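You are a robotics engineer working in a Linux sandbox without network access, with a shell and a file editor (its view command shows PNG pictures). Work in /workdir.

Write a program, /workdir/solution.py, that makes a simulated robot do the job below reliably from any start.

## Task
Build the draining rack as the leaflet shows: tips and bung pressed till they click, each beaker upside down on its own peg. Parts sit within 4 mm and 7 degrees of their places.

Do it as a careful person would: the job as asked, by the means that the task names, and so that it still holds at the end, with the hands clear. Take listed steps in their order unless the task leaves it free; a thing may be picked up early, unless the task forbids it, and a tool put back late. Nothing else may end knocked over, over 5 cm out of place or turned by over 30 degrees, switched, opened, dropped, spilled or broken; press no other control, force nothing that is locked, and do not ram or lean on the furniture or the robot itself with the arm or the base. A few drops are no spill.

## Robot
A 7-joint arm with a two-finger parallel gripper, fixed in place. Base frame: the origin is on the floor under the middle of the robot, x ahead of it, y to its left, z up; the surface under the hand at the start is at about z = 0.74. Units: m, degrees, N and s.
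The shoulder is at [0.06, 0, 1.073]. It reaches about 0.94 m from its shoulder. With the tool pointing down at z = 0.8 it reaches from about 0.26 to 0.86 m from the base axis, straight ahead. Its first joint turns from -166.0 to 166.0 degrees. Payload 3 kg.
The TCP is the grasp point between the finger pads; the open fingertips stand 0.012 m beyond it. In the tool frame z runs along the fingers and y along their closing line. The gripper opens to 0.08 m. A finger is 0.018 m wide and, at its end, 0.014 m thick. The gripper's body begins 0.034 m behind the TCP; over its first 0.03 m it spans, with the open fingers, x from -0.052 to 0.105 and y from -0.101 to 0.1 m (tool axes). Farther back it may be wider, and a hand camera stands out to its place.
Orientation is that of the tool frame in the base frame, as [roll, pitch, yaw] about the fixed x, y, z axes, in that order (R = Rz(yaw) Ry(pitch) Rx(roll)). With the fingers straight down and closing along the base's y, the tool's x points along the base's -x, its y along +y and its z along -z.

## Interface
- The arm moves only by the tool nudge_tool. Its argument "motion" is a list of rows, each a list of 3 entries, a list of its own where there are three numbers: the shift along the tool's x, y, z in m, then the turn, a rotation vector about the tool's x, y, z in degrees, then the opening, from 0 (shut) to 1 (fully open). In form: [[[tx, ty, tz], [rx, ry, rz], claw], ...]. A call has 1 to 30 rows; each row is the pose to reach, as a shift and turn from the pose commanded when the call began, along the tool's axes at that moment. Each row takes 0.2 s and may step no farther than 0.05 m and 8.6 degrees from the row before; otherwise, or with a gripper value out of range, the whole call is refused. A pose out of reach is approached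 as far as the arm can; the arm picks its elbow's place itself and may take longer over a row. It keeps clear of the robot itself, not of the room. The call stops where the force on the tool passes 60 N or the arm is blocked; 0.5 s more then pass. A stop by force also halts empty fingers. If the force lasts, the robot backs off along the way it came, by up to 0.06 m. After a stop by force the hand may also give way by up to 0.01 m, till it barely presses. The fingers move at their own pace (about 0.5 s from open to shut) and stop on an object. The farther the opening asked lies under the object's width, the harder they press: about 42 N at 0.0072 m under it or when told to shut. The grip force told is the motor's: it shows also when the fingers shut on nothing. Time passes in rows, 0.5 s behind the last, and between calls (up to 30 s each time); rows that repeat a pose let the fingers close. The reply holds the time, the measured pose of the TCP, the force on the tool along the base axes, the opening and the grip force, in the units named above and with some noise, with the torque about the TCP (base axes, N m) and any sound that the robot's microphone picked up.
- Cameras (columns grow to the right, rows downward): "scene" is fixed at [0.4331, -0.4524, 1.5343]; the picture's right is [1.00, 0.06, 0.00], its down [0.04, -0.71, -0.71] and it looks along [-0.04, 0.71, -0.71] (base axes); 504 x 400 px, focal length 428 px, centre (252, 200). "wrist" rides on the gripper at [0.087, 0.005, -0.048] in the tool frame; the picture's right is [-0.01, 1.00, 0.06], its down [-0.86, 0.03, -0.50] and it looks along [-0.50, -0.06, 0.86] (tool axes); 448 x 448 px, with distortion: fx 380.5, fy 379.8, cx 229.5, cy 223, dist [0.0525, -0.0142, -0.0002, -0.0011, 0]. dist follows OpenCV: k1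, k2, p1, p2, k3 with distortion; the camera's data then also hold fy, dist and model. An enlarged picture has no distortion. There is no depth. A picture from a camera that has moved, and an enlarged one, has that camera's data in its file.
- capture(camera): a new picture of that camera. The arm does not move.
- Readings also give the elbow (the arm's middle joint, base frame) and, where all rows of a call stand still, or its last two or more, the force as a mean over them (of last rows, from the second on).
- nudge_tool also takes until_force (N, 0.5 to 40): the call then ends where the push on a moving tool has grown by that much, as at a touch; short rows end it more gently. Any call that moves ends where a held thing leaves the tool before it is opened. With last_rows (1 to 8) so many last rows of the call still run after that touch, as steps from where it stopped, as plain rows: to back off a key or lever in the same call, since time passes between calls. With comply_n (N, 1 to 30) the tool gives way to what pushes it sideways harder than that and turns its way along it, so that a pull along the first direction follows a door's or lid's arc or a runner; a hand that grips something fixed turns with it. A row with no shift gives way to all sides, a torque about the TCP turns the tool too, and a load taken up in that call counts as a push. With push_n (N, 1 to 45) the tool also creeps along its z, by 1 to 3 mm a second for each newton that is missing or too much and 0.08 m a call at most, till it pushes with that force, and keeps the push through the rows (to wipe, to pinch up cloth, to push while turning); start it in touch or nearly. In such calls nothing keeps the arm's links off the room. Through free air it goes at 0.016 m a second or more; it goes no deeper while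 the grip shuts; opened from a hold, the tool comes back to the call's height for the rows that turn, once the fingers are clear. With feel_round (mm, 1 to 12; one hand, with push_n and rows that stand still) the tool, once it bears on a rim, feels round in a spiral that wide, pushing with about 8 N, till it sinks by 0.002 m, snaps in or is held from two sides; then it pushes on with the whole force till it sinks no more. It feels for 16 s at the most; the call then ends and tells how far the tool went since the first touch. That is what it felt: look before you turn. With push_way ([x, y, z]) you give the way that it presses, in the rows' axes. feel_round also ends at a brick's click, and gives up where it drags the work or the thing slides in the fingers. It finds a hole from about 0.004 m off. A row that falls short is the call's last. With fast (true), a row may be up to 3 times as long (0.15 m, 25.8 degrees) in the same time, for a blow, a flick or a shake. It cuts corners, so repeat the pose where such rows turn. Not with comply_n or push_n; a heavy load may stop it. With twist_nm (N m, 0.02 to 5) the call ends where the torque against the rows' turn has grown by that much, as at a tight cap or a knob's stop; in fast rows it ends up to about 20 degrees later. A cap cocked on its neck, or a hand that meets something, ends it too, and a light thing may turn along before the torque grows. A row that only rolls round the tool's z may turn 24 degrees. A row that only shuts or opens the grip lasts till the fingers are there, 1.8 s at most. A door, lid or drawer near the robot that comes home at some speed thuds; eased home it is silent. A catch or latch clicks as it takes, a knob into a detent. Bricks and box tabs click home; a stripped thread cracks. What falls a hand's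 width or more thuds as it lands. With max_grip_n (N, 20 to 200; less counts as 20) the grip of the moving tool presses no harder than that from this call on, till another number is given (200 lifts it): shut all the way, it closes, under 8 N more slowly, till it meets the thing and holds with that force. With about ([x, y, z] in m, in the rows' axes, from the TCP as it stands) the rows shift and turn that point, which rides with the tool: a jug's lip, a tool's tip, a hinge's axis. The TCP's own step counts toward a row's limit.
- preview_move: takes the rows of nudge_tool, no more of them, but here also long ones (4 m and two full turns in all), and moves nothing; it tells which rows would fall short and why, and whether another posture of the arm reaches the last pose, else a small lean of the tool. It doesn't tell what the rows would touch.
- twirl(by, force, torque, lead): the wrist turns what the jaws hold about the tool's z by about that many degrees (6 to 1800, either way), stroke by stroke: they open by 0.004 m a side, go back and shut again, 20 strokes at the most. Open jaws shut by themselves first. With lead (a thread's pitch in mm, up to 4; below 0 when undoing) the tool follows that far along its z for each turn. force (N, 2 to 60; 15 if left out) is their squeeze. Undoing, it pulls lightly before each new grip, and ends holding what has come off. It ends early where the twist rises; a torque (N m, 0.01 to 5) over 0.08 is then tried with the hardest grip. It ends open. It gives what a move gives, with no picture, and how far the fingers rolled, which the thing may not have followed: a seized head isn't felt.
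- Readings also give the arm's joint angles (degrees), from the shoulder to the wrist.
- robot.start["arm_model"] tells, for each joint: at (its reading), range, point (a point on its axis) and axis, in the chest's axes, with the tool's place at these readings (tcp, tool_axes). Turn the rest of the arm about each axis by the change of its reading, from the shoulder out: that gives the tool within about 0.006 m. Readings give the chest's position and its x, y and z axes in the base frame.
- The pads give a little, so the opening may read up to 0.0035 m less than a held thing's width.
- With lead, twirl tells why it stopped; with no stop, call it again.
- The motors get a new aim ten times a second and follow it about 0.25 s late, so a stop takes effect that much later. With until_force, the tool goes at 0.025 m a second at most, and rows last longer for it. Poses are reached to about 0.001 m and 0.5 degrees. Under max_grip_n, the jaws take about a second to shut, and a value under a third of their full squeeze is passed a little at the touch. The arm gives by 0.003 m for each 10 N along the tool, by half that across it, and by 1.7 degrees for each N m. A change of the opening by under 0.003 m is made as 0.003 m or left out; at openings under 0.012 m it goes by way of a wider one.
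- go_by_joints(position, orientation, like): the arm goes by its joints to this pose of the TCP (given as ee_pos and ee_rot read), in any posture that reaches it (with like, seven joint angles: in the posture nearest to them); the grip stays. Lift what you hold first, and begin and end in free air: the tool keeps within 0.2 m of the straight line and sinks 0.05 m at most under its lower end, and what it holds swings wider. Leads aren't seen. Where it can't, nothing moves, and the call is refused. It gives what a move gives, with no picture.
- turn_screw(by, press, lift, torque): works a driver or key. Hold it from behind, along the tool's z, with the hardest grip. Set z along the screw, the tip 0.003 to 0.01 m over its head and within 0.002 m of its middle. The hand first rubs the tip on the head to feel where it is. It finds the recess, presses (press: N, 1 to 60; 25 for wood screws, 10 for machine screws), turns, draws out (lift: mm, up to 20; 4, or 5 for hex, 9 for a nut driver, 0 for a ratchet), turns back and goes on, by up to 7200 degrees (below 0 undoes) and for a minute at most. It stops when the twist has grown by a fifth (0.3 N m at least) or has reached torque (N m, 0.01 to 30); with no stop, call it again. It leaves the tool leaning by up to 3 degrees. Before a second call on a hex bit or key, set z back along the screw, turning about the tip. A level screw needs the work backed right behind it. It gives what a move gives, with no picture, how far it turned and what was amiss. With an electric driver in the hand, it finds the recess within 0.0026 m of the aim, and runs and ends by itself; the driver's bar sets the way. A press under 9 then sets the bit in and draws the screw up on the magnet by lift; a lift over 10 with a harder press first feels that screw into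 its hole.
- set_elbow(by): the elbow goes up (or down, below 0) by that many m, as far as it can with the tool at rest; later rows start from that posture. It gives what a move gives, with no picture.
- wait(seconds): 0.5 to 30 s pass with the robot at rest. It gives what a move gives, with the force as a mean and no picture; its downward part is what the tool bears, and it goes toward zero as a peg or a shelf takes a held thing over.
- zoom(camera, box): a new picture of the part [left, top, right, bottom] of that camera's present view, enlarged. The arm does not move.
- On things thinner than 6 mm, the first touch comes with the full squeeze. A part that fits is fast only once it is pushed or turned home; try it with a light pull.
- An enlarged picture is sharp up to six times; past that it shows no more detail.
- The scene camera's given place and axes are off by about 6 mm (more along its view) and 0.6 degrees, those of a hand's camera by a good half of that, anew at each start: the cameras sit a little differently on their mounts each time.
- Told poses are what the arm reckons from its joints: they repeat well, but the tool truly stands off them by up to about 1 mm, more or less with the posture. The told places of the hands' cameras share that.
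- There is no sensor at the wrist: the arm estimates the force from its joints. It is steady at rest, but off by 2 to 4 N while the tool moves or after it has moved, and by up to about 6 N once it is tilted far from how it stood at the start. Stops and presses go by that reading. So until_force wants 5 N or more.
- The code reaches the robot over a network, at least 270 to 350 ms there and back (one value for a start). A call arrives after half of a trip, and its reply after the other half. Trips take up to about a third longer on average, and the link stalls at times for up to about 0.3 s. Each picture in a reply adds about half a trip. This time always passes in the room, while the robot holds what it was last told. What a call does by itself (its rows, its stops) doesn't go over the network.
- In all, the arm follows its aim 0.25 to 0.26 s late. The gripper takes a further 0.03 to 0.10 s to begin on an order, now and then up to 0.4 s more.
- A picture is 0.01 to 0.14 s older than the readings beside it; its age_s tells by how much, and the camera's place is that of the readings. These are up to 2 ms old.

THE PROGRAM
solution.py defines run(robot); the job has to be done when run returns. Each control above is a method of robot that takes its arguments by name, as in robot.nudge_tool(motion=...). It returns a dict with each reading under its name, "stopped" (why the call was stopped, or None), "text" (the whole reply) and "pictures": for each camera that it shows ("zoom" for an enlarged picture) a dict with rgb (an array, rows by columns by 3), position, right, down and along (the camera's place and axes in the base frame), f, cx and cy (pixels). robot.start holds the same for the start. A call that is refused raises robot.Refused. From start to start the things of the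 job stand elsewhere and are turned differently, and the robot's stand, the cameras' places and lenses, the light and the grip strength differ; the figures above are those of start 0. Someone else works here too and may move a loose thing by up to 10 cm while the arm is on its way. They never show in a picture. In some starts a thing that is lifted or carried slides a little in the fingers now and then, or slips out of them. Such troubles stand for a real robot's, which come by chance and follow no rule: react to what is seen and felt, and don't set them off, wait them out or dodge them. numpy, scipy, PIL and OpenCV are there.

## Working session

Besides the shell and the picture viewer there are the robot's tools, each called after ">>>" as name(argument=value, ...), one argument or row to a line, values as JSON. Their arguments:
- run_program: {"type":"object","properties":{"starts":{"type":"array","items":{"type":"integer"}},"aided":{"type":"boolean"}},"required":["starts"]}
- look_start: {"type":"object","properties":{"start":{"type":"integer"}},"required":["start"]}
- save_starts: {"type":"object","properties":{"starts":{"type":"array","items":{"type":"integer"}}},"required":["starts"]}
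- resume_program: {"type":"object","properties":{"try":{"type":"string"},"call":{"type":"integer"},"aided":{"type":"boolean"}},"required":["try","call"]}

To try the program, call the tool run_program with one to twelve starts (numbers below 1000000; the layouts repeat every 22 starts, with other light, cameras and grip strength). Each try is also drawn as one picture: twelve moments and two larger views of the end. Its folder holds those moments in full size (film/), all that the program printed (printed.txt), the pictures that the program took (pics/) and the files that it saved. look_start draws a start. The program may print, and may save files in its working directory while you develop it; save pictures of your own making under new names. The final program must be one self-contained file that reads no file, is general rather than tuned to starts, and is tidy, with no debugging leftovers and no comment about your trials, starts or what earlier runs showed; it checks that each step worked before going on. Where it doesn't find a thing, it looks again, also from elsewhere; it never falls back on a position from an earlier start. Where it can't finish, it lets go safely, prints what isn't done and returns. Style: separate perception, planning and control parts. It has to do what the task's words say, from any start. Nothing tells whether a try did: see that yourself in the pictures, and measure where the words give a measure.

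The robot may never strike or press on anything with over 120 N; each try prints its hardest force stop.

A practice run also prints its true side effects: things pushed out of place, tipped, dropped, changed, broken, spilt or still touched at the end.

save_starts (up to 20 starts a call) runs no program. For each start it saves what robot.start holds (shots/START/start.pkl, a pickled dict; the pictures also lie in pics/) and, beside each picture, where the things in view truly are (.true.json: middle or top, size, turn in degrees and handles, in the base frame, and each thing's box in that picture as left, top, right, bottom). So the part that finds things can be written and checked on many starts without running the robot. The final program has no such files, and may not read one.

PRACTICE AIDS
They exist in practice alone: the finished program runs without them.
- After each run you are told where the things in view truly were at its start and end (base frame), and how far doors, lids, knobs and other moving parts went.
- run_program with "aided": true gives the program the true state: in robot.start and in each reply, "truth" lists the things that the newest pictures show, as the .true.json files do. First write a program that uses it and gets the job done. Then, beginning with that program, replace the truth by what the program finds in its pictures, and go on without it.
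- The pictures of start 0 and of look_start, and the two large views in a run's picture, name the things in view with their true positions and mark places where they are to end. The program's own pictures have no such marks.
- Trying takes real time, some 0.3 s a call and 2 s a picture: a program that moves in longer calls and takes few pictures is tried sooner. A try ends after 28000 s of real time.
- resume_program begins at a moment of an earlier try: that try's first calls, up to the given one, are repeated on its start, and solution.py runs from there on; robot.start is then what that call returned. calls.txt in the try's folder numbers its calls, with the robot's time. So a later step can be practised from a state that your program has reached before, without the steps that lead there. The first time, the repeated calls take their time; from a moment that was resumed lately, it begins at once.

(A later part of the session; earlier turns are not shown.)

```bash
cd /workdir && cat src/30_vision.py
```

```text
# ======================================================================================
# Perception: pictures and model fitting
# ======================================================================================

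DIRECTIONS = 8


@dataclass(eq=False)
class Thing:
    """Quality is the share of its outline that met edges; sightings count how often all of it was in view."""
    shape: Shape
    pose: np.ndarray
    kind: Kind = None
    quality: float = 0.0
    sightings: float = 0.0
    hue: float = 0.0

    @property
    def middle(self):
        return apply(self.pose, self.shape.middle)

    @property
    def top(self):
        return apply(self.pose, self.shape.high * Z)

    @property
    def corners(self):
        return apply(self.pose, self.shape.corners)

    @property
    def tilt(self):
        return angle_between(self.pose[:3, 2], Z)

    @property
    def fallen(self):
        return bool(self.tilt > 35)

    @property
    def evidence(self):
        """Compares poses of one thing, in favour of the one that accounts for more edges."""
        return self.quality * np.sqrt(self.sightings)

    def moved(self, motion):
        return replace(self, pose=motion @ self.pose)

    def overlaps(self, other):
        return np.linalg.norm(self.middle - other.middle) < self.shape.radius + other.shape.radius and any(
            a.shape.encloses(apply(inverse(a.pose) @ b.pose, b.shape.skin), 0.5 * MM).mean() > 0.25
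            for a, b in ((self, other), (other, self)))


def tool_pose(reading):
    return frame(reading["ee_pos"], Rotation.from_euler("xyz", reading["ee_rot"], degrees=True).as_matrix())


def camera_pose(picture):
    axes = np.array([picture["right"], picture["down"], picture["along"]]).T
    return frame(picture["position"], Rotation.from_matrix(axes).as_matrix())


def tones(rgb):
    """Log brightness and two colour differences, which don't depend on the exposure."""
    mix = np.float32([(1 / 3, 1 / 3, 1 / 3), (0.707, -0.707, 0), (0.408, 0.408, -0.816)])
    return np.log(np.float32(rgb) + 8) @ mix.T


class Camera:
    """What has been learnt about the wrist camera: the error of its mount and its colour cast."""

    def __init__(self, start):
        self.told = inverse(tool_pose(start)) @ camera_pose(start["pictures"]["wrist"])
        self.error = np.eye(4)
        self.cast = np.zeros(2)

    @property
    def in_tool(self):
        return self.told @ self.error

    def learn_cast(self, views):
        self.cast = np.median([np.median(tones(view.rgb[view.clear][::7]), axis=0)[1:] for view in views], axis=0)


class View:
    """One undistorted picture of the wrist camera."""

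    def __init__(self, picture, camera, opening):
        self.rgb, self.camera, self.opening = np.asarray(picture["rgb"]), camera, opening
        self.f, self.centre = picture["f"], np.array([picture["cx"], picture["cy"]]) - 0.5
        self.told, self.size = camera_pose(picture), np.array(self.rgb.shape[1::-1])
        if "dist" in picture:
            lens, ideal = (np.array([(self.f, 0, self.centre[0]), (0, fy, self.centre[1]), (0, 0, 1)])
                           for fy in (picture["fy"], self.f))
            maps = cv2.initUndistortRectifyMap(lens, np.float64(picture["dist"]), None, ideal, self.size, cv2.CV_32FC1)
            self.rgb = cv2.remap(self.rgb, *maps, cv2.INTER_CUBIC, borderMode=cv2.BORDER_REPLICATE)

    @property
    def pose(self):
        return self.told @ self.camera.error

    @property
    def tool(self):
        return self.told @ inverse(self.camera.told)

    def pixels(self, local):
        return self.centre + self.f * local[..., :2] / np.maximum(local[..., 2:], 1e-3)

    def project(self, points):
        return self.pixels(apply(inverse(self.pose), points))

    def sample(self, layer, pixels):
        columns, rows = np.moveaxis(np.clip(np.rint(pixels), 0, self.size - 1).astype(int), -1, 0)
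        return layer[rows, columns]

    @cached_property
    def clear(self):
        """Which pixels are away from the border and not covered by the fingers."""
        mask = np.zeros(self.rgb.shape[:2], np.uint8)
        mask[6:-6, 6:-6] = 1
        for side, (low, high) in itertools.product((1, -1), [((-10.5, -1, -14), (10.5, 16, 13.5)),
                                                             ((-12, 5, -14), (12, 20, -6)),
                                                             ((-13, 6, -34), (13, 28, -14))]):
            corners = (np.array(list(itertools.product(*zip(low, high)))) * MM + Y * self.opening / 2) * (1, side, 1)
            pixels = self.pixels(apply(inverse(self.camera.in_tool), corners))
            cv2.fillConvexPoly(mask, cv2.convexHull(np.int32(pixels)), 0)
        return mask > 0

    def without(self, held):
        """Masks what the fingers hold, given in the tool frame; returns the view."""
        mask = np.uint8(self.clear)
        for quad in self.project(apply(self.tool @ held.pose, held.shape.quads)):
            cv2.fillConvexPoly(mask, np.int32(quad.clip(-9999, 9999)), 0)
        self.clear = cv2.erode(mask, np.ones((3, 3))) > 0
        return self

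    def shows(self, pixels):
        return self.sample(self.clear, pixels)

    def colours(self):
        """Tones with the picture's own brightness and the camera's cast taken out."""
        colours = tones(cv2.GaussianBlur(self.rgb, (0, 0), 1.0))
        return colours - np.float32([np.median(colours[::4, ::4, 0]), *self.camera.cast])

    @cached_property
    def tints(self):
        light, red, yellow = cv2.split(self.colours())
        strength, hue = cv2.cartToPolar(red, yellow, angleInDegrees=True)
        return {"pale": (strength < 0.12) & (light > -0.3), "grey": strength < 0.17,
                "dark": (strength < 0.17) & (light < -0.3), "vivid": strength > 0.11,
                "teal": (strength > 0.14) & (hue > 175) & (hue < 232)}

    @cached_property
    def slopes(self):
        """Gradients of brightness and colour along both picture axes, in 1/64 of the picture's grain."""
        logs = np.log(np.float32(self.rgb) + 40)
        red, green, blue = cv2.split(cv2.GaussianBlur(logs, (0, 0), 1.2))
        layers = cv2.merge([cv2.GaussianBlur(logs.mean(axis=2), (0, 0), 0.9),
                            1.5 * (red - green), 1.5 * (blue - (red + green) / 2)])
        slopes = [cv2.Scharr(layers, cv2.CV_32F, *order, scale=1 / 32) for order in ((1, 0), (0, 1))]
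        grain = max(np.median(np.linalg.norm(slopes[0][::3, ::3], axis=2)), 0.002)
        return [np.int16(slope * (64 / grain)) for slope in slopes]

    def edge_peaks(self, pixels, normals, reach):
        """Along each normal: where edges cross it, how distinct they are (0 to 1) and how strong."""
        offsets = np.arange(-np.ceil(reach) - 1, np.ceil(reach) + 2)
        spots = np.float32(pixels[:, None] + offsets[:, None] * normals[:, None])
        right, down = (cv2.remap(slope, spots, None, cv2.INTER_LINEAR) / np.float32(64) for slope in self.slopes)
        nx, ny = np.float32(normals.T[:, :, None, None])
        across = ((right * nx + down * ny) ** 2).sum(axis=2)
        aligned = (across / ((right ** 2 + down ** 2).sum(axis=2) + 1e-9))[:, 1:-1]
        strength = np.sqrt(across)
        before, here, after = strength[:, :-2], strength[:, 1:-1], strength[:, 2:]
        peak = (here > before) & (here >= after)
        places = offsets[1:-1] + peak * 0.5 * (before - after) / np.minimum(before - 2 * here + after, -1e-6)
        return places, peak * here ** 3 / (here ** 3 + 2.5 ** 3) * aligned ** 3, here

    def edge_near(self, pixels, normals, width):
        places, distinct, _ = self.edge_peaks(pixels, normals, 4)
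        return (distinct * np.exp(-0.5 * (places / width) ** 2)).max(axis=1)

    def edge_maps(self, tint=None):
        """One layer for each direction, high near edges of that direction that border on the tint."""
        right, down = (np.float32(slope) / 64 for slope in self.slopes)
        xx, xy, yy = (np.einsum("ijk,ijk->ij", a, b) for a, b in ((right, right), (right, down), (down, down)))
        block = np.ones((3, 3), np.uint8)
        allowed = self.clear * (cv2.dilate(np.uint8(self.tints[tint]), block, iterations=2) if tint else np.uint8(1))
        layers = []
        for c, s, _ in np.float32([toward(180 * k / DIRECTIONS) for k in range(DIRECTIONS)]):
            across = c * c * xx + 2 * c * s * xy + s * s * yy
            distinct = across / (across + 4 ** 2) * (across / (xx + yy + 1e-6)) ** 2 * allowed
            layers.append(cv2.blur(cv2.dilate(distinct, block), (3, 3)) - 0.7 * cv2.blur(distinct, (25, 25)))
        return np.int8(100 * np.stack(layers))


def hidden_by(things, eye, points):
    """Which of the points are hidden from the eye behind one of the things."""
    hidden = np.zeros(len(points), bool)
    rays = unit(points - eye)
    for thing in things:
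        to_middle = thing.middle - eye
        near = ~hidden & (to_middle @ to_middle - (rays @ to_middle) ** 2 < thing.shape.radius ** 2)
        if near.any():
            to_thing = inverse(thing.pose)
            hidden[near] = thing.shape.hides(apply(to_thing, eye), apply(to_thing, points[near]))
    return hidden


def outline(shape, view, to_camera, others=()):
    """The shape's visible edge points, with their pixels, edge normals and pixels per mm."""
    points, tangents = shape.outline(inverse(to_camera)[:3, 3])
    local = apply(to_camera, points)
    pixels = view.pixels(local)
    normals = unit(view.pixels(apply(to_camera, points + 1e-4 * tangents)) - pixels)[:, ::-1] * (1, -1)
    seen = view.shows(pixels)
    seen[seen] = ~hidden_by(others, view.pose[:3, 3], apply(view.pose, local[seen]))
    return points[seen], pixels[seen], normals[seen], view.f * MM / local[seen, 2]


def fit(shape, views, to_camera, spread, reaches, others=(), start=None):
    """Pulls a shape's outline onto the edges in the views, looking less far (mm) in each round.

    to_camera(x, view) places the shape for the parameters x, which are expected within spread of
    zero. Returns them, the share of the outline that lies on edges, and the number of its points.
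    """
    spread = np.float64(spread)
    x = np.zeros(len(spread)) if start is None else start
    for reach in reaches:
        tracks = []
        for view in views:
            points, pixels, normals, scale = outline(shape, view, to_camera(x, view), others)
            if len(points) >= 5:
                moved = [view.pixels(apply(to_camera(x + step, view), points)) for step in np.diag(spread * 1e-3)]
                slopes = ((np.array(moved) - pixels) * normals).sum(axis=2).T * 1e3
                tracks.append((slopes, scale, *view.edge_peaks(pixels, normals, max(reach * scale.max(), 3))))
        if not tracks:
            return x, 0.0, 0
        move = np.zeros(len(x))
        for blur in reach * np.array([0.5, 0.5, 0.4, 0.3, 0.25, 0.2]):
            matrix, vector, found = np.eye(len(x)), -x / spread, []
            for slopes, scale, places, distinct, strength in tracks:
                width = np.maximum(blur * scale, 0.8)
                near = distinct * np.exp(-0.5 * ((places - (slopes @ move)[:, None]) / width[:, None]) ** 2)
                pull = near * np.sqrt(strength)
                aims = (pull * places).sum(axis=1) / (pull.sum(axis=1) + 1e-12)
                found.append(near.max(axis=1))
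                weights = found[-1] / (found[-1] + 0.3) / (2 * width) ** 2
                matrix = matrix + slopes.T @ (weights[:, None] * slopes)
                vector = vector + slopes.T @ (weights * aims)
            move = np.linalg.solve(matrix, vector)
        x = x + move * spread
    found = np.concatenate(found)
    return x, found.mean(), len(found)


def views_of(thing, views):
    """Those views in whose field the thing may lie."""
    def in_field(view):
        local = apply(inverse(view.pose), thing.middle)
        margin = view.f * thing.shape.radius / max(local[2], 0.02)
        return np.all(np.abs(view.pixels(local) - view.size / 2) < view.size / 2 + margin)
    return [view for view in views if in_field(view)]


def refined(thing, views, others=(), spread=(4, 4, 3, 1, 1, 4), reaches=(5, 2.5, 1.2), axes=None):
    """The thing at the nearby pose that fits the views best; spread is in mm along and degrees about the axes."""
    axes = frame(thing.middle) if axes is None else axes

    def pose(x):
        return axes @ frame(x[:3] * MM, turn(x[3:])) @ inverse(axes) @ thing.pose
    x, quality, count = fit(thing.shape, views_of(thing, views), lambda x, view: inverse(view.pose) @ pose(x),
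                            spread, reaches, [other for other in others if other is not thing])
    return replace(thing, pose=pose(x), quality=quality, sightings=count / thing.shape.usual_outline)


def own_edges(thing, views, others=()):
    """The share of the outline on edges; rare directions count more, and lines that run on past the thing less."""
    total = weight = 0.0
    for view in views_of(thing, views):
        _, pixels, normals, _ = outline(thing.shape, view, inverse(view.pose) @ thing.pose, others)
        if len(pixels) >= 5:
            tangents = normals[:, ::-1] * (1, -1)
            past = tangents * (np.ptp(pixels @ tangents.T, axis=0)[:, None] + 6)
            runs_on = np.maximum(*(view.edge_near(pixels + side * past, normals, 2.5) for side in (1, -1)))
            usual = normals.T @ normals / len(normals) + 0.1 * np.eye(2)
            rarity = np.einsum("ij,jk,ik->i", normals, inverse(usual), normals) ** 2
            total += rarity @ (view.edge_near(pixels, normals, 0.8) * (1 - 0.7 * runs_on))
            weight += rarity.sum()
    return total / max(weight, 1)


def surface_pixels(thing, view, others=()):
    """Pixels at which the view shows the thing's surface."""
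    eye = view.pose[:3, 3]
    points, normals = apply(thing.pose, thing.shape.skin), thing.shape.skin_normals @ thing.pose[:3, :3].T
    points = points[np.einsum("ij,ij->i", unit(eye - points), normals) > 0.3]
    pixels = view.project(points[~hidden_by([thing, *others], eye, points)])
    return pixels[view.shows(pixels)]


def tinted_share(thing, views, others=()):
    hits = [view.sample(view.tints[thing.kind.tint], surface_pixels(thing, view, others))
            for view in views_of(thing, views)]
    return sum(map(np.sum, hits)) / max(sum(map(len, hits)), 1)


def mean_hue(thing, views, others=()):
    colours = [view.sample(view.colours(), surface_pixels(thing, view, others)) for view in views_of(thing, views)]
    return heading(np.median(np.concatenate(colours)[:, 1:], axis=0))


def candidates(shape, tint, views, spots, rests, count, tile=0.08):
    """Tries each rest pose on each spot; returns the poses whose outlines meet the most edges."""
    maps = [view.edge_maps(tint) for view in views]
    busy, seen = np.zeros((2, len(spots)))
    for view, layers in zip(views, maps):
        pixels = view.project(spots + np.mean([apply(rest, shape.middle) for rest in rests], axis=0))
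        window = int(2 * shape.radius * view.f / (view.pose[2, 3] - spots[0, 2])) + 1
        edges = cv2.boxFilter(np.float32(layers.max(axis=0) > 45), -1, (window, window), normalize=False)
        busy += view.shows(pixels) & (view.sample(edges, pixels) > 2 * window)
        seen += view.shows(pixels)
    spots = spots[busy > 0.6 * seen]
    _, tiles = np.unique(spots[:, :2] // tile, axis=0, return_inverse=True)
    best, choice = np.zeros(len(spots)), np.zeros(len(spots), int)
    for members in (np.flatnonzero(tiles == k) for k in np.unique(tiles)):
        centre = spots[members].mean(axis=0)
        column = np.concatenate([spots[members[::7]], spots[members[::7]] + shape.high * Z])
        shares = np.array([view.shows(view.project(column)).mean() for view in views])
        chosen = [k for k in np.argsort(-shares)[:4] if shares[k] > 0.2]
        for number, rest in enumerate(rests):
            total, weight = np.zeros((2, len(members)))
            for view, layers in ((views[k], maps[k]) for k in chosen):
                to_camera = inverse(view.pose) @ shifted(rest, centre)
                points, tangents = shape.outline(inverse(to_camera)[:3, 3], 48)
                local = apply(to_camera, points)
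                along = view.pixels(apply(to_camera, points + 1e-4 * tangents)) - view.pixels(local)
                layer = np.rint((heading(along.T) + 90) * DIRECTIONS / 180).astype(int) % DIRECTIONS
                lens = np.array([(view.f, 0, view.centre[0] + 0.5), (0, view.f, view.centre[1] + 0.5), Z])
                offsets = lens @ ((spots[members] - centre) @ view.pose[:3, :3]).T
                u, v, depth = np.float32(lens @ local.T)[:, :, None] + np.float32(offsets)[:, None]
                columns, rows = (np.int32(np.clip(a / depth, 0, n - 1)) for a, n in zip((u, v), view.size.tolist()))
                shown = view.clear[rows, columns]
                total += (layers[layer[:, None], rows, columns] * shown).sum(axis=0) / 100 / (len(points) + 1)
                weight += shown.sum(axis=0) / (len(points) + 1)
            score = total / (weight + 0.5)
            better = score > best[members]
            best[members[better]], choice[members[better]] = score[better], number
    poses = []
    while len(poses) < count and best.max(initial=0) > 0.15:
        k = best.argmax()
        poses.append(shifted(rests[choice[k]], spots[k]))
        best[np.linalg.norm(spots - spots[k], axis=1) < 10 * MM] = 0
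    return poses


def spot_rack(view, level):
    """The rack's pose and scale from the pattern of its dark holes, with the holes that were seen."""
    eye, way = view.pose[:3, 3], view.pose[:3, 2]
    plane = grid(eye + way * (level + 30 * MM - eye[2]) / way[2], 0.35, MM)
    pixels = np.float32(view.project(plane))
    light = cv2.GaussianBlur(cv2.remap(tones(view.rgb)[:, :, 0], pixels, None, cv2.INTER_LINEAR), (0, 0), 0.7)
    ring = np.uint8(np.abs(np.linalg.norm(grid(np.zeros(3), 7, 1), axis=2) - 6.7) < 0.5)
    depth = cv2.GaussianBlur(cv2.erode(light, ring) - light, (0, 0), 1.0) * view.shows(pixels)
    peaks = (depth == cv2.dilate(depth, np.ones((13, 13)))) & (depth > 0.17)
    darkest = np.argsort(-depth[peaks])[:40]
    blobs, pixels, depth = (layer[peaks][darkest] for layer in (plane @ (1, 1j, 0), pixels, depth))
    holes = np.array([(*at, 31) for at in PEG_SOCKETS] + [(*at, 29) for at in HOOP_SOCKETS] + [(143, -44, 24)]) * MM
    pattern = holes @ (1, 1j, 0)
    best, result = 0, None
    for a, b in ((0, 3), (1, 3), (5, 2), (9, 1), (9, 0), (4, 1)):
        similarities = (blobs[None] - blobs[:, None]) / (pattern[b] - pattern[a])
        for i, j in np.argwhere(np.abs(np.abs(similarities) - 1) < 0.15):
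            misses = np.abs((blobs[i] + similarities[i, j] * (pattern - pattern[a]))[:, None] - blobs)
            met = misses.min(axis=1) < 4 * MM
            score = depth[misses.argmin(axis=1)[met]].sum()
            if met.sum() >= 7 and score > best:
                origin = blobs[i] - similarities[i, j] * pattern[a]
                pose = frame((origin.real, origin.imag, level), turn(Z * np.angle(similarities[i, j], deg=True)))
                best, result = score, (pose, holes[met], pixels[misses.argmin(axis=1)[met]])
    return result


def calibrate(camera, views, level):
    """Finds the rack's pose, the size of the kit and the camera's mounting error together."""
    sightings = [(view, *found) for view in views if (found := spot_rack(view, level))]
    if len(sightings) < 2:
        return None

    def rack_pose(x):
        return sightings[0][1] @ frame(x[:3] * MM, turn(Z * x[3]))

    def error(x):
        return frame(x[5:8] * MM, turn(x[8:]))

    def to_camera(x, view):
        return inverse(view.told @ error(x)) @ rack_pose(x) @ np.diag([1 + x[4]] * 3 + [1])

    def misses(x):
        return np.concatenate([x / spread] + [(view.pixels(apply(to_camera(x, view), holes)) - pixels).ravel()
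                                              for view, _, holes, pixels in sightings])
    spread = np.array([20, 20, 20, 3, 0.06, 4, 4, 4, 0.4, 0.4, 0.4])
    x = least_squares(misses, np.zeros(11), loss="soft_l1", x_scale=spread).x
    x, quality, _ = fit(Shape(RACK, spacing=2.5), views, to_camera, spread, (4, 2.5, 1.5, 1.2), start=x)
    camera.error = error(x)
    return Thing(Shape(RACK, 1 + x[4], 2.5), rack_pose(x), quality=quality), 1 + x[4]
```

```bash
cd /workdir && cat src/40_scene.py src/60_control.py src/90_dev.py
```

```text
# ======================================================================================
# Perception: what is where
# ======================================================================================

LEAST_QUALITY, LEAST_SCORE = 0.3, 0.24


def rest_poses(kind, fall=(0, 0)):
    """The poses of a part on a tray or the table, at all headings; an upright hoop leans in its holders."""
    lying = max(fall) % 180 > 0
    step = np.clip(0.35 / kind.shape.radius, 6, 20) if lying else 180 if kind.round else 9
    leans = (-6, 0, 6) if kind.name == "hoop" and not lying else (0,)
    return [shifted(kind.shape.resting(turn(Z * yaw) @ turn(Y * lean + (*fall, 0))), Z * 2 * MM)
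            for yaw in np.arange(0, 360 if lying else 180, step) for lean in leans]


def track_held(held, view):
    """A held part, given in the tool frame, as the view shows it; it may have slid or swung between the pads."""
    tool = view.tool
    axes = frame(tool[:3, 3], tool_rotation(heading(tool[:3, 1]) - 90))

    def best(slips, spread):
        starts = (axes @ frame(MM * np.array([x, 0, z]), turn(Y * swing)) @ inverse(axes) for x, z, swing in slips)
        return max((refined(held.moved(start @ tool), [view], (), spread, (4, 2.5, 2), axes) for start in starts),
                   key=lambda thing: thing.quality)
    steady = best([(0, 0, 0)], (0.5, 0.6, 0.3, 0.4, 0.5, 0.6))
    slid = best([(0, z, 0) for z in range(-4, 17, 4)], (0.4, 0.6, 3, 0.4, 0.7, 0.6))
    swung = best(itertools.product((0, -5, 5), (0, 6), range(-20, 21, 10)), (2, 0.6, 3, 0.7, 5, 1))
    note('hand', held.kind.name, 'w %.1f' % (view.opening * 1000), *['| %s q %.2f' % (dpose(held.pose, inverse(tool) @ t.pose), t.quality) for t in (steady, slid, swung)])  # DEV
    scores = [steady.quality if steady.sightings > 0.08 else 1,
              slid.quality - (0.04 if difference(steady.pose, slid.pose)[0] > 2.5 * MM else 0.15),
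              swung.quality - (0.14 if difference(steady.pose, swung.pose)[1] > 5 else 0.27)]
    return (steady, slid, swung)[np.argmax(scores)].moved(inverse(tool))


def ground_edges(plane, views, things):
    """Which points of a level grid show an edge that is not one of the things', and which are seen at all."""
    votes, seen = np.zeros((2, *plane.shape[:2]), np.float32)
    for view in views:
        bare = np.uint8(view.clear)
        for thing in things:
            cv2.fillConvexPoly(bare, cv2.convexHull(np.int32(view.project(thing.corners).clip(-9999, 9999))), 0)
        bare = cv2.erode(bare, np.ones((7, 7)))
        edges = np.uint8(np.linalg.norm(np.float32(np.dstack(view.slopes)), axis=2) > 3.5 * 64)
        pixels = view.project(plane)
        votes += view.sample(cv2.morphologyEx(edges, cv2.MORPH_CLOSE, np.ones((3, 3))) & bare, pixels)
        seen += view.sample(bare, pixels)
    return np.float32(votes > 0.6 * seen), np.float32(seen > 0)


def long_lines(edges, seen):
    """The cells on long straight edges: the rims of the trays and the table's own edges."""
    lines = np.zeros(edges.shape, np.uint8)
    for angle in range(0, 180, 2):
        end = np.rint(32 * toward(angle)[:2]).astype(int)
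        line = cv2.line(np.zeros((65, 65), np.uint8), 32 - end, 32 + end, 1)
        for_it, in_all = (cv2.filter2D(layer, -1, line / line.sum()) for layer in (edges, seen))
        lines |= cv2.dilate(np.uint8((for_it > 0.93 * in_all) & (in_all > 0.55)), line)
    inset = cv2.GaussianBlur(np.float32(lines), (0, 0), 2.0)
    return (inset > 0.3) & (inset > 0.93 * cv2.dilate(inset, np.ones((3, 3))))


class Scene:
    """The rack, the leaflet, the rims of the trays and all parts, loose or fitted."""

    def __init__(self, rack, scale, shoulder):
        self.rack, self.level, self.shoulder = rack, rack.pose[2, 3], shoulder
        self.kinds = {kind.name: replace(kind, scale=scale) for kind in PARTS}
        self.leaflet, self.hues = None, []
        self.loose, self.fitted, self.leans = [], {}, np.zeros((len(PEG_SOCKETS), 3))
        self.first_views, self.first_parts, self.phantoms = [], [], []
        self.table = self.bumps = np.empty((0, 3))

    def things(self, without=()):
        return [thing for thing in (self.rack, self.leaflet, *self.loose, *self.fitted.values())
                if thing and thing not in without]

    def spots(self, centre, reach):
        spots = grid((*centre[:2], self.level), reach, 4 * MM).reshape(-1, 3)
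        distances = gaps(spots, self.shoulder)
        return spots[(distances > 0.25) & (distances < 1.0) & (gaps(spots, centre) < reach)]

    def elbow_room(self, spots, without=()):
        """How far each spot is from the nearest bump or thing."""
        taken = np.vstack([self.bumps, *(apply(thing.pose, thing.shape.cloud[::20]) for thing in self.things(without))])
        return cKDTree(taken[:, :2]).query(spots[:, :2])[0]

    def missing(self):
        """The kinds of which not all parts are known."""
        return [kind for kind in self.kinds.values()
                if sum(thing.kind is kind for thing in self.things()) < len(kind.seats)]

    def open_seats(self, kind):
        return [number for number in range(len(kind.seats)) if (kind.name, number) not in self.fitted]

    def seat(self, kind, number, lean=None):
        """The pose that a part has to get; on a peg, that goes by the peg's lean."""
        seat = self.rack.pose @ frame(np.array(kind.seats[number]) * kind.mm)
        return turned(seat, self.leans[number] if lean is None else lean, self.pivot(number)) if kind.wobbles else seat

    def pivot(self, number):
        return apply(self.rack.pose, np.array([*PEG_SOCKETS[number], PEG_PIVOT]) * self.kinds["peg"].mm)

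    def lean(self, part, number):
        """How a peg leans, as a rotation vector, by a sighting of it, of its tip or of its beaker."""
        axis = part.pose[:3, 2] if part.kind.name == "beaker" else unit(part.top - self.pivot(number))
        lean = np.degrees(np.cross(Z, axis))
        return unit(lean) * min(np.linalg.norm(lean), PEG_PLAY)

    def set_lean(self, number, lean):
        self.leans[number] = lean
        for (_, place), part in self.fitted.items():
            if part.kind.wobbles and place == number:
                part.pose = self.seat(part.kind, number)

    def misfit(self, part, number):
        """How far a part is beside and above its seat, and by how many degrees it is tilted or turned."""
        error = inverse(self.seat(part.kind, number, self.lean(part, number))) @ part.pose
        x, y, z = apply(error, part.shape.middle) - part.shape.middle
        twist = 0 if part.kind.round else wrapped(heading(error[:3, 0]), 180)
        return np.hypot(x, y), z, np.hypot(angle_between(error[:3, 2], Z), twist)

    def sits(self, part, number):
        beside, above, angle = self.misfit(part, number)
        return np.hypot(beside, above) < 3.5 * MM and angle < 6 and (above < 2 * MM or not part.kind.pressed)

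    def pairs(self, kind):
        """The loose parts of a kind that may go next, each with the number of an open seat."""
        seats = self.open_seats(kind)
        parts = sorted((part for part in self.loose if part.kind is kind),
                       key=lambda part: gap(part.middle, self.rack.middle))
        if kind.name == "beaker":
            errors = [[wrapped(part.hue - self.hues[number]) ** 2 for part in parts] for number in seats]
            pairs = [(parts[column], seats[row]) for row, column in zip(*linear_sum_assignment(errors))]
        else:
            pairs = list(itertools.product(parts, seats))
        return [(part, number) for part, number in pairs if number == seats[0] or self.astray(part)]

    def astray(self, part):
        """Whether a loose part has fallen over or is on the rack."""
        foot = apply(inverse(self.rack.pose), [(*part.middle[:2], self.level + 8 * MM)])
        return part.fallen or bool(self.rack.shape.encloses(foot)[0])

    def entered(self, kind):
        """A loose part that sits in its seat or only wants pressing home, with the seat's number; or two Nones."""
        for part, number in self.pairs(kind) if kind not in self.missing() else ():
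            beside, above, angle = self.misfit(part, number)
            on_its_way = kind.pressed and beside < 3.5 * MM and angle < 8 and abs(above) < kind.depth * kind.mm
            if on_its_way or self.sits(part, number):
                return part, number
        return None, None

    def accept(self, part, number):
        """Counts a part as fitted."""
        if part.kind.wobbles:
            self.set_lean(number, self.lean(part, number))
        if part.kind.pressed:
            part.pose = self.seat(part.kind, number)
        self.loose.remove(part)
        self.fitted[part.kind.name, number] = part

    def review(self, views):
        """Takes back the fitted parts that are in view and don't sit any more; returns those that are gone."""
        self.find_rack(views)
        gone = []
        for (name, number), part in list(self.fitted.items()):
            fresh = self.refit(part, views)
            note('review', name, number, 'q %.2f s %.2f' % (fresh.quality, fresh.sightings), np.array(self.misfit(fresh, number)) * (1000, 1000, 1))  # DEV
            if fresh.sightings > 1 and not (self.confirms(fresh, views, part) and self.sits(fresh, number)):
                gone.append(self.fitted.pop((name, number)))
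        return gone

    def confirms(self, thing, views, replaced=None):
        """Whether a fitted thing met enough edges, and has the colour that it should have."""
        others = self.things([thing, replaced])
        return thing.quality > LEAST_QUALITY and (not thing.kind or tinted_share(thing, views, others) > 0.4)

    def refit(self, part, views):
        """The best fit of a part near its pose; tall parts are also tried leaning."""
        leans = [0 * X] + [7 * toward(angle) for angle in range(0, 360, 60) if part.shape.high[2] > 0.05]
        fits = [refined(replace(part, pose=turned(part.pose, lean)), views, self.things([part]), (3, 3, 2, 3, 3, 4))
                for lean in leans]
        return max(fits, key=lambda thing: thing.quality + 0.02 * (thing is fits[0]))

    def update(self, part, views):
        """Fits a part to the views again; tells whether it is still there."""
        fresh = self.refit(part, views)
        if fresh.sightings > 0.2 and self.confirms(fresh, views, part):
            part.pose, part.quality = fresh.pose, fresh.quality
            return True
        return False

    def drop_absent(self, views):
        """Forgets the loose parts whose places are in plain view and empty; returns them."""
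        fits = [(part, refined(part, views, self.things(), (2, 2, 1, 1, 1, 2), (4, 1.5))) for part in self.loose]
        absent = [part for part, fresh in fits if fresh.sightings > 0.6 and not self.confirms(fresh, views, part)]
        self.loose = [part for part in self.loose if part not in absent]
        return absent

    def track_peg(self, number, view):
        peg = refined(self.fitted["peg", number], [view], self.things(), (0.3, 0.3, 0.2, 1.5, 1.5, 0.01), (5, 2.5, 1.5),
                      frame(self.pivot(number)))
        note('peg', self.leans[number], self.lean(peg, number), 'q %.2f' % peg.quality)  # DEV
        self.set_lean(number, self.lean(peg, number))

    def track_rack(self, views, guesses=()):
        """Follows the rack, which slides easily, with all that is on it; tells whether it was made out."""
        others = self.things([self.rack])
        last = shifted(self.rack.pose, Z * (self.level - self.rack.pose[2, 3]))
        starts = [(last, (3, 1.5, 1))] + [(pose, (12, 7, 4, 2, 1)) for pose in (last, *guesses)]
        fits = [refined(replace(self.rack, pose=pose), views, others, (3, 3, 0.5, 0.01, 0.01, 1), reaches)
                for pose, reaches in starts]
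        best = max(fits, key=lambda thing: thing.quality)
        note('rack', dpose(self.rack.pose, best.pose), 'q %.2f s %.2f' % (best.quality, best.sightings))  # DEV
        if best.quality < 0.42 or best.sightings < 0.06:
            return False
        motion = best.pose @ inverse(self.rack.pose)
        for thing in (self.rack, *self.fitted.values()):
            thing.pose = motion @ thing.pose
        return True

    def find_rack(self, views):
        """Finds the rack again after it has been moved."""
        if self.track_rack(views):
            return True
        rests = [frame(rotation=turn(Z * yaw) @ self.rack.pose[:3, :3]) for yaw in range(-40, 41, 2)]
        plain = Shape(RACK[:-5], self.kinds["peg"].scale, 2.5)
        return self.track_rack(views, candidates(plain, None, views, self.spots(self.rack.middle, 0.16), rests, 8))

    def find_leaflet(self, views):
        """Finds the leaflet by its plan of the finished rack, and reads the beakers' colours off it."""
        facing = heading(self.shoulder - self.rack.middle)
        rests = [frame(Z * LEAFLET_FOOT, turn(Z * (facing + 90 + yaw)) @ turn(X * LEAFLET_SLOPE))
                 for yaw in range(-72, 73, 8)]
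        panel, sheet = Shape(PANEL), Shape(LEAFLET, spacing=3)
        found = [refined(Thing(panel, pose), views, spread=(4, 4, 1, 0.3, 0.3, 5))
                 for pose in candidates(panel, "vivid", views, self.spots(self.rack.middle, 0.6), rests, 8)]
        found = [refined(Thing(sheet, thing.pose), views, spread=(3, 3, 1, 0.5, 0.5, 2), reaches=(8, 4, 2))
                 for thing in found if thing.quality > 0.45]
        if found:
            self.leaflet = max(found, key=lambda thing: thing.quality)
            discs = [Thing(Shape([Piece([(5, 0, 0), (4, 0.1, 0), (0, 0.1, 0)], at=(*at, 0))]), self.leaflet.pose)
                     for at in PANEL_DISCS]
            self.hues = [mean_hue(disc, views) for disc in discs]

    def score(self, part, views):
        """How well the views bear out a fitted part: by its edges, its colour, and how often it shows."""
        tinted = min(tinted_share(part, views, self.things()) / 0.7, 1)
        return own_edges(part, views, self.things()) * tinted * min(part.sightings / min(len(views) / 3, 2), 1)

    def right_way_round(self, part, views):
        """The part as fitted, or turned end for end if it can rest like that and accounts for more edges so."""
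        self.flip = 0  # DEV
        if not part.fallen and (0, 180) not in part.kind.falls:
            return part
        flipped = self.refit(replace(part, pose=turned(part.pose, 180 * part.pose[:3, 1], part.middle)), views)
        self.flip = flipped.evidence / max(part.evidence, 1e-6)  # DEV
        return flipped if flipped.evidence > part.evidence * (1 + 0.05 * part.pose[2, 2]) else part

    def is_phantom(self, part):
        """Whether the fingers found nothing there, or the same edges showed while the part was elsewhere."""
        if any(part.kind is other.kind and part.overlaps(other) for other in self.phantoms):
            return True
        at_first = [other for other in self.first_parts if other.kind is part.kind]
        if len(at_first) < len(part.kind.seats) or any(map(part.overlaps, at_first)):
            return False
        before = refined(part, self.first_views, [self.rack, *self.first_parts], (2, 2, 1, 1, 1, 2), (3, 1.2))
        return before.sightings > 1 and before.quality > 0.7 * part.quality

    def guesses(self, kind, views, spots, anyhow):
        """Poses at which a part may be: upright on the spots, or anyhow, also fallen over or on the rack."""
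        poses, falls = [], [(0, 0)]
        if anyhow:
            on_rack = spots[self.rack.shape.encloses(apply(inverse(self.rack.pose), spots + Z * 8 * MM))]
            spots = np.vstack([spots, on_rack + Z * 15 * MM, on_rack + Z * 25 * MM])
            poses, falls = [self.seat(kind, number) for number in self.open_seats(kind)], falls + kind.falls
        for fall in falls:
            poses += candidates(kind.shape, kind.tint, views, spots, rest_poses(kind, fall), 2 * len(kind.seats) + 6)
        return poses

    def find_parts(self, views, spots, anyhow):
        """Adds the missing parts that the views show on the spots."""
        found = [refined(Thing(kind.shape, pose, kind), views, self.things(),
                         (4, 4, 4, 8, 8, 8) if anyhow else (4, 4, 2, 4, 4, 5), (6, 4, 2.5, 1.2))
                 for kind in self.missing() for pose in self.guesses(kind, views, spots, anyhow)]
        scores = {part: self.score(part, views) for part in found}
        self.found = list(scores.items())  # DEV
        for guess in sorted(found, key=scores.get, reverse=True):
            if scores[guess] < 0.17 or guess.kind not in self.missing() or any(map(guess.overlaps, self.things())):
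                continue
            part = self.right_way_round(self.refit(guess, views), views)
            if self.score(part, views) > LEAST_SCORE and not self.is_phantom(part):
                note('found', part.kind.name, part.middle * 1000, 'score %.2f>%.2f tilt %.0f flip %.2f' % (scores[guess], self.score(part, views), part.tilt, self.flip))  # DEV
                part.hue = mean_hue(part, views, self.things())
                self.loose.append(part)

    def remember(self, views):
        """Keeps how things stood at first, the bumps on the table (rims, holders of hoops and pegs) and its flat spots."""
        self.first_views, self.first_parts = views, [replace(part) for part in self.loose]
        plane = grid(self.rack.pose[:3, 3] + Z * 7 * MM, 0.74, 2 * MM)
        edges, seen = ground_edges(plane, views, self.things())
        legs = {"hoop": (-28, 28), "peg": (0,)}
        feet = [apply(part.pose, Y * y * part.kind.mm) for part in self.loose for y in legs.get(part.kind.name, ())]
        holders = [grid((x, y, self.level + 16 * MM), 6 * MM, 4 * MM).reshape(-1, 3) for x, y, _ in feet]
        self.bumps = np.vstack([plane[long_lines(edges, seen)] + Z * 3 * MM, *holders])

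        spots = plane[::5, ::5].reshape(-1, 3) - Z * 7 * MM
        plain = (cv2.blur(edges, (71, 71)) < 0.01) & (cv2.blur(seen, (71, 71)) > 0.9)
        corners = np.vstack([thing.corners[:, :2] for thing in self.things()])
        middles = np.array([part.middle[:2] for part in (self.rack, *self.loose)])
        row = np.linalg.svd(middles - middles.mean(axis=0))[2][0]
        beyond = [middles.mean(axis=0) + 0.9 * side * row for side in (1, -1)]
        among, beside = (Delaunay(np.vstack([corners, *more])).find_simplex(spots[:, :2]) >= 0 for more in ([], beyond))
        self.table = spots[(among | (beside & plain[::5, ::5].ravel())) & (gaps(spots, self.shoulder) > 0.3)]
# ======================================================================================
# Control
# ======================================================================================

ROW_TIME, MOST_ROWS = 0.2, 30
LIGHT_PRESS, FIRM_PRESS, HARD_PRESS = 14, 28, 54


class Setback(Exception):
    """A step did not go as planned."""


class Arm:
    """Moves the tool to poses in the base frame, and keeps track of the pose last commanded."""

    def __init__(self, robot, camera):
        self.robot, self.camera, self.reading = robot, camera, robot.start
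        self.kinematics = Kinematics(robot.start)
        self.aim, self.opening = self.pose, self.width

    @property
    def pose(self):
        return tool_pose(self.reading)

    @property
    def width(self):
        return self.reading["grip_width"]

    @property
    def clicked(self):
        return any(sound in self.reading.get("heard", "") for sound in ("snap", "click"))

    def look(self):
        return View(self.robot.capture(camera="wrist")["pictures"]["wrist"], self.camera, self.width)

    def send(self, poses, **options):
        """Runs one row for each pose; tells whether the tool got through them without a stop."""
        for first in range(0, len(poses), MOST_ROWS):
            chunk = poses[first:first + MOST_ROWS]
            steps = [inverse(self.aim) @ pose for pose in chunk]
            claw = float(np.clip(self.opening / FULL_OPENING, 0, 1))
            rows = [[step[:3, 3].tolist(), turn_vector(step[:3, :3]).tolist(), claw] for step in steps]
            self.reading = self.robot.nudge_tool(motion=rows, **options)
            distance, angle = difference(self.pose, chunk[-1])
            on_course = not self.reading["stopped"] and distance < 1.5 * MM and angle < 0.7
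            self.aim = chunk[-1] if on_course else self.pose
            if self.reading["stopped"]:
                return False
        return True

    def follow(self, path, speed=0.22, **options):
        """Goes along the poses, gently at both ends."""
        path = [self.aim, *path]
        spans = [max(distance / speed, angle / 40, 1e-9) for distance, angle in map(difference, path, path[1:])]
        total, ramp = sum(spans), min(0.4, sum(spans))
        times = np.linspace(0, total + ramp, int(np.ceil((total + ramp) / ROW_TIME)) + 1)[1:]
        done = sum(sign * np.maximum(times - begin, 0) ** 2 for sign, begin in ((1, 0), (-1, ramp), (-1, total)))
        places = np.interp(done / (2 * ramp), np.r_[0, np.cumsum(spans)], np.arange(len(path))) * (1 - 1e-9)
        return self.send([between(path[int(place)], path[int(place) + 1], place % 1) for place in places], **options)

    def move(self, *path, **options):
        if not self.follow(path, **options):
            raise Setback(f"the arm was stopped: {self.reading['stopped']}")

    def swing(self, path):
        """Goes by the joints to the end of a path through free air, which also sets the elbow upright."""
        goal, joints = path[-1], self.kinematics.solve(path[-1], 0.0)
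        angles = Rotation.from_matrix(goal[:3, :3]).as_euler("xyz", degrees=True)
        try:
            self.reading = self.robot.go_by_joints(position=goal[:3, 3].tolist(), orientation=angles.tolist(),
                                                   like=joints.tolist())
        except self.robot.Refused:
            self.move(*path)
        self.aim = self.pose if self.reading["stopped"] else goal
        if self.reading["stopped"]:
            raise Setback(f"the arm was stopped: {self.reading['stopped']}")

    def grip(self, opening, **options):
        self.opening = opening
        self.send([self.aim] * 2, **options)

    def feel_for_hole(self):
        """Rubs the held part on the rim under it till it sinks."""
        way = self.aim[:3, :3].T @ -Z
        self.send([self.aim] * 3, push_n=10, push_way=way.tolist(), feel_round=3)
        self.aim = self.pose

    def press(self, force, travel, home=np.inf):
        """Bears straight down till the force or the travel is reached; tells whether something clicked.

        After a click, or once the tool has sunk as far as home, it presses no more than firmly.
        """
        rest, clicked = self.pose, self.clicked
        for _ in range(14):
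            felt, moved = np.array(self.reading["force"]), (self.pose - rest)[:3, 3]
            missing = (min(force, FIRM_PRESS) if clicked or -moved[2] > home else force) - felt[2]
            if missing < 4 or -moved[2] > travel:
                break
            relief = (0.1 * MM * felt - moved) * (1, 1, 0)
            goal = shifted(self.aim, relief - Z * min(0.35 * missing, 6 if felt[2] < 20 else 4) * MM)
            through = self.send([between(self.aim, goal, share) for share in (1 / 3, 2 / 3, 1)])
            clicked |= self.clicked
            if not through:
                break
            self.aim = goal
        self.follow([frame(self.pose[:3, 3], self.aim[:3, :3])], speed=0.05)
        return clicked or self.clicked
# ---- development only ----
import pickle, time, traceback
np.set_printoptions(precision=1, suppress=True, linewidth=200)
_LOG = open('dev.txt', 'w'); _CALLS = []; _T0 = time.time(); _print = print
def note(*a):
    _print('%3d' % len(_CALLS), *a, file=_LOG, flush=True)
def print(*a):
    note('PRINT', *a); _print(*a)
def dpose(a, b):
    return '%s %s' % ((b - a)[:3, 3] * 1000, turn_vector(b[:3, :3] @ a[:3, :3].T))
class _Spy:
    def __init__(s, r): s.r = r; s.start = r.start; s.Refused = r.Refused
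    def __getattr__(s, name):
        def call(**k):
            try: rep = getattr(s.r, name)(**k)
            except s.Refused as e:
                note('REFUSED', name, e); raise
            rec = {a: b for a, b in rep.items() if a != 'pictures'}
            _CALLS.append((name, k, rec))
            if 'ee_pos' in rep:
                std = ('time_s', 'ee_', 'force:', 'wrist_t', 'grip_w', 'finger_f', 'joint a', 'elbow', 'chest', 'joints allow', 'mean force', 'stops so far')
                extra = [l.split('; the commanded')[0].replace('the force on the tool changed by as much as was asked', 'TOUCH') for l in rep['text'].split('\n') if not l.startswith(std)]
                note('  >', name[:5], len(k.get('motion', '')), {a: b for a, b in k.items() if a not in ('motion', 'position', 'orientation', 'like', 'push_way')} or '',
                     't%.0f' % rep['time_s'], np.array(rep['ee_pos']) * 1000, 'F', np.array(rep['force']), 'w%.1f' % (rep['grip_width'] * 1000), 'g%.0f' % rep['finger_force'], 'j3 %.0f' % rep['joint angles'][2], *extra)
            return rep
        return call
def _wrap(cls, name, fn):
    old = getattr(cls, name)
    def new(self, *a, **k):
        return fn(old, self, *a, **k)
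    setattr(cls, name, new)
def _upd(old, self, part, views, *a, **k):
    p = part.pose; r = old(self, part, views, *a, **k)
    note('update', part.kind.name, r, len(views), dpose(p, part.pose), 'q %.2f z %.1f tilt %.1f' % (part.quality, (part.corners[:, 2].min() - self.level) * 1000, angle_between(part.pose[:3, 2], Z)))
    return r
_wrap(Scene, 'update', _upd)
def _conf(old, self, thing, views, *a, **k):
    r = old(self, thing, views, *a, **k)
    if not r: note('unconfirmed', thing.kind and thing.kind.name, thing.middle * 1000, 'q %.2f s %.2f' % (thing.quality, thing.sightings))
    return r
_wrap(Scene, 'confirms', _conf)
def _fp(old, self, *a, **k):
    r = old(self, *a, **k)
    note('missing', [k.name for k in self.missing()], 'level %.1f' % (self.level * 1000), 'scale %.3f' % self.kinds['peg'].scale, np.array(self.hues))
    return r
_wrap(Scene, 'find_parts', _fp)
def _state(job):
    sc = job.scene
    return dict(n=len(_CALLS), error=job.camera.error, cast=job.camera.cast, told=job.camera.told, scale=sc.kinds['peg'].scale, rack=sc.rack.pose, leaflet=sc.leaflet.pose, table=sc.table, hues=sc.hues,
                loose=[(p.kind.name, p.pose, p.hue) for p in sc.loose], fitted={k: (p.pose, p.hue) for k, p in sc.fitted.items()}, bumps=sc.bumps, leans=sc.leans.copy(), first=[(p.kind.name, p.pose, p.hue) for p in sc.first_parts], first_views=[v.n for v in sc.first_views])
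_STATES = []; _HELD = []; _th = track_held
def track_held(held, view):
    _HELD.append((len(_CALLS), held.kind.name, held.pose)); return _th(held, view)
def _take(old, self, plan, *a, **k):
    _STATES.append(_state(self))
    note('TAKE', plan.part.kind.name, plan.part.middle * 1000, type(plan.goal).__name__, 'tilt %.0f>%.0f' % (plan.part.tilt, angle_between(plan.end[:3, 2], Z)), 'cost %.1f pitch %.0f w %.0f' % (plan.cost, angle_between(plan.grip[:3, 2], -Z), plan.width * 1000), 'real %.0f' % (time.time() - _T0))
    return old(self, plan, *a, **k)
_wrap(Job, 'take', _take)
def _look(old, self):
    v = old(self); v.n = len(_CALLS); return v
_wrap(Arm, 'look', _look)
def _mark(name):
    def f(old, self, *a, **k):
        _STATES.append(_state(self)); name == 'next_move' or note(name.upper(), *[x * 1000 for x in a if isinstance(x, np.ndarray) and x.size == 3])
        return old(self, *a, **k)
    _wrap(Job, name, f)
for _n in 'search_near', 'search_everywhere', 'next_move': _mark(_n)
_run = run
def run(robot):
    try: _run(_Spy(robot))
    except Exception:
        print(traceback.format_exc()[-900:])
    pickle.dump(dict(calls=_CALLS, states=_STATES, held=_HELD, start={k: v for k, v in robot.start.items()}), open('dev.pkl', 'wb'))
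    _print('real %.0f s, cpu %.0f s, %d calls' % (time.time() - _T0, time.process_time(), len(_CALLS)))
```

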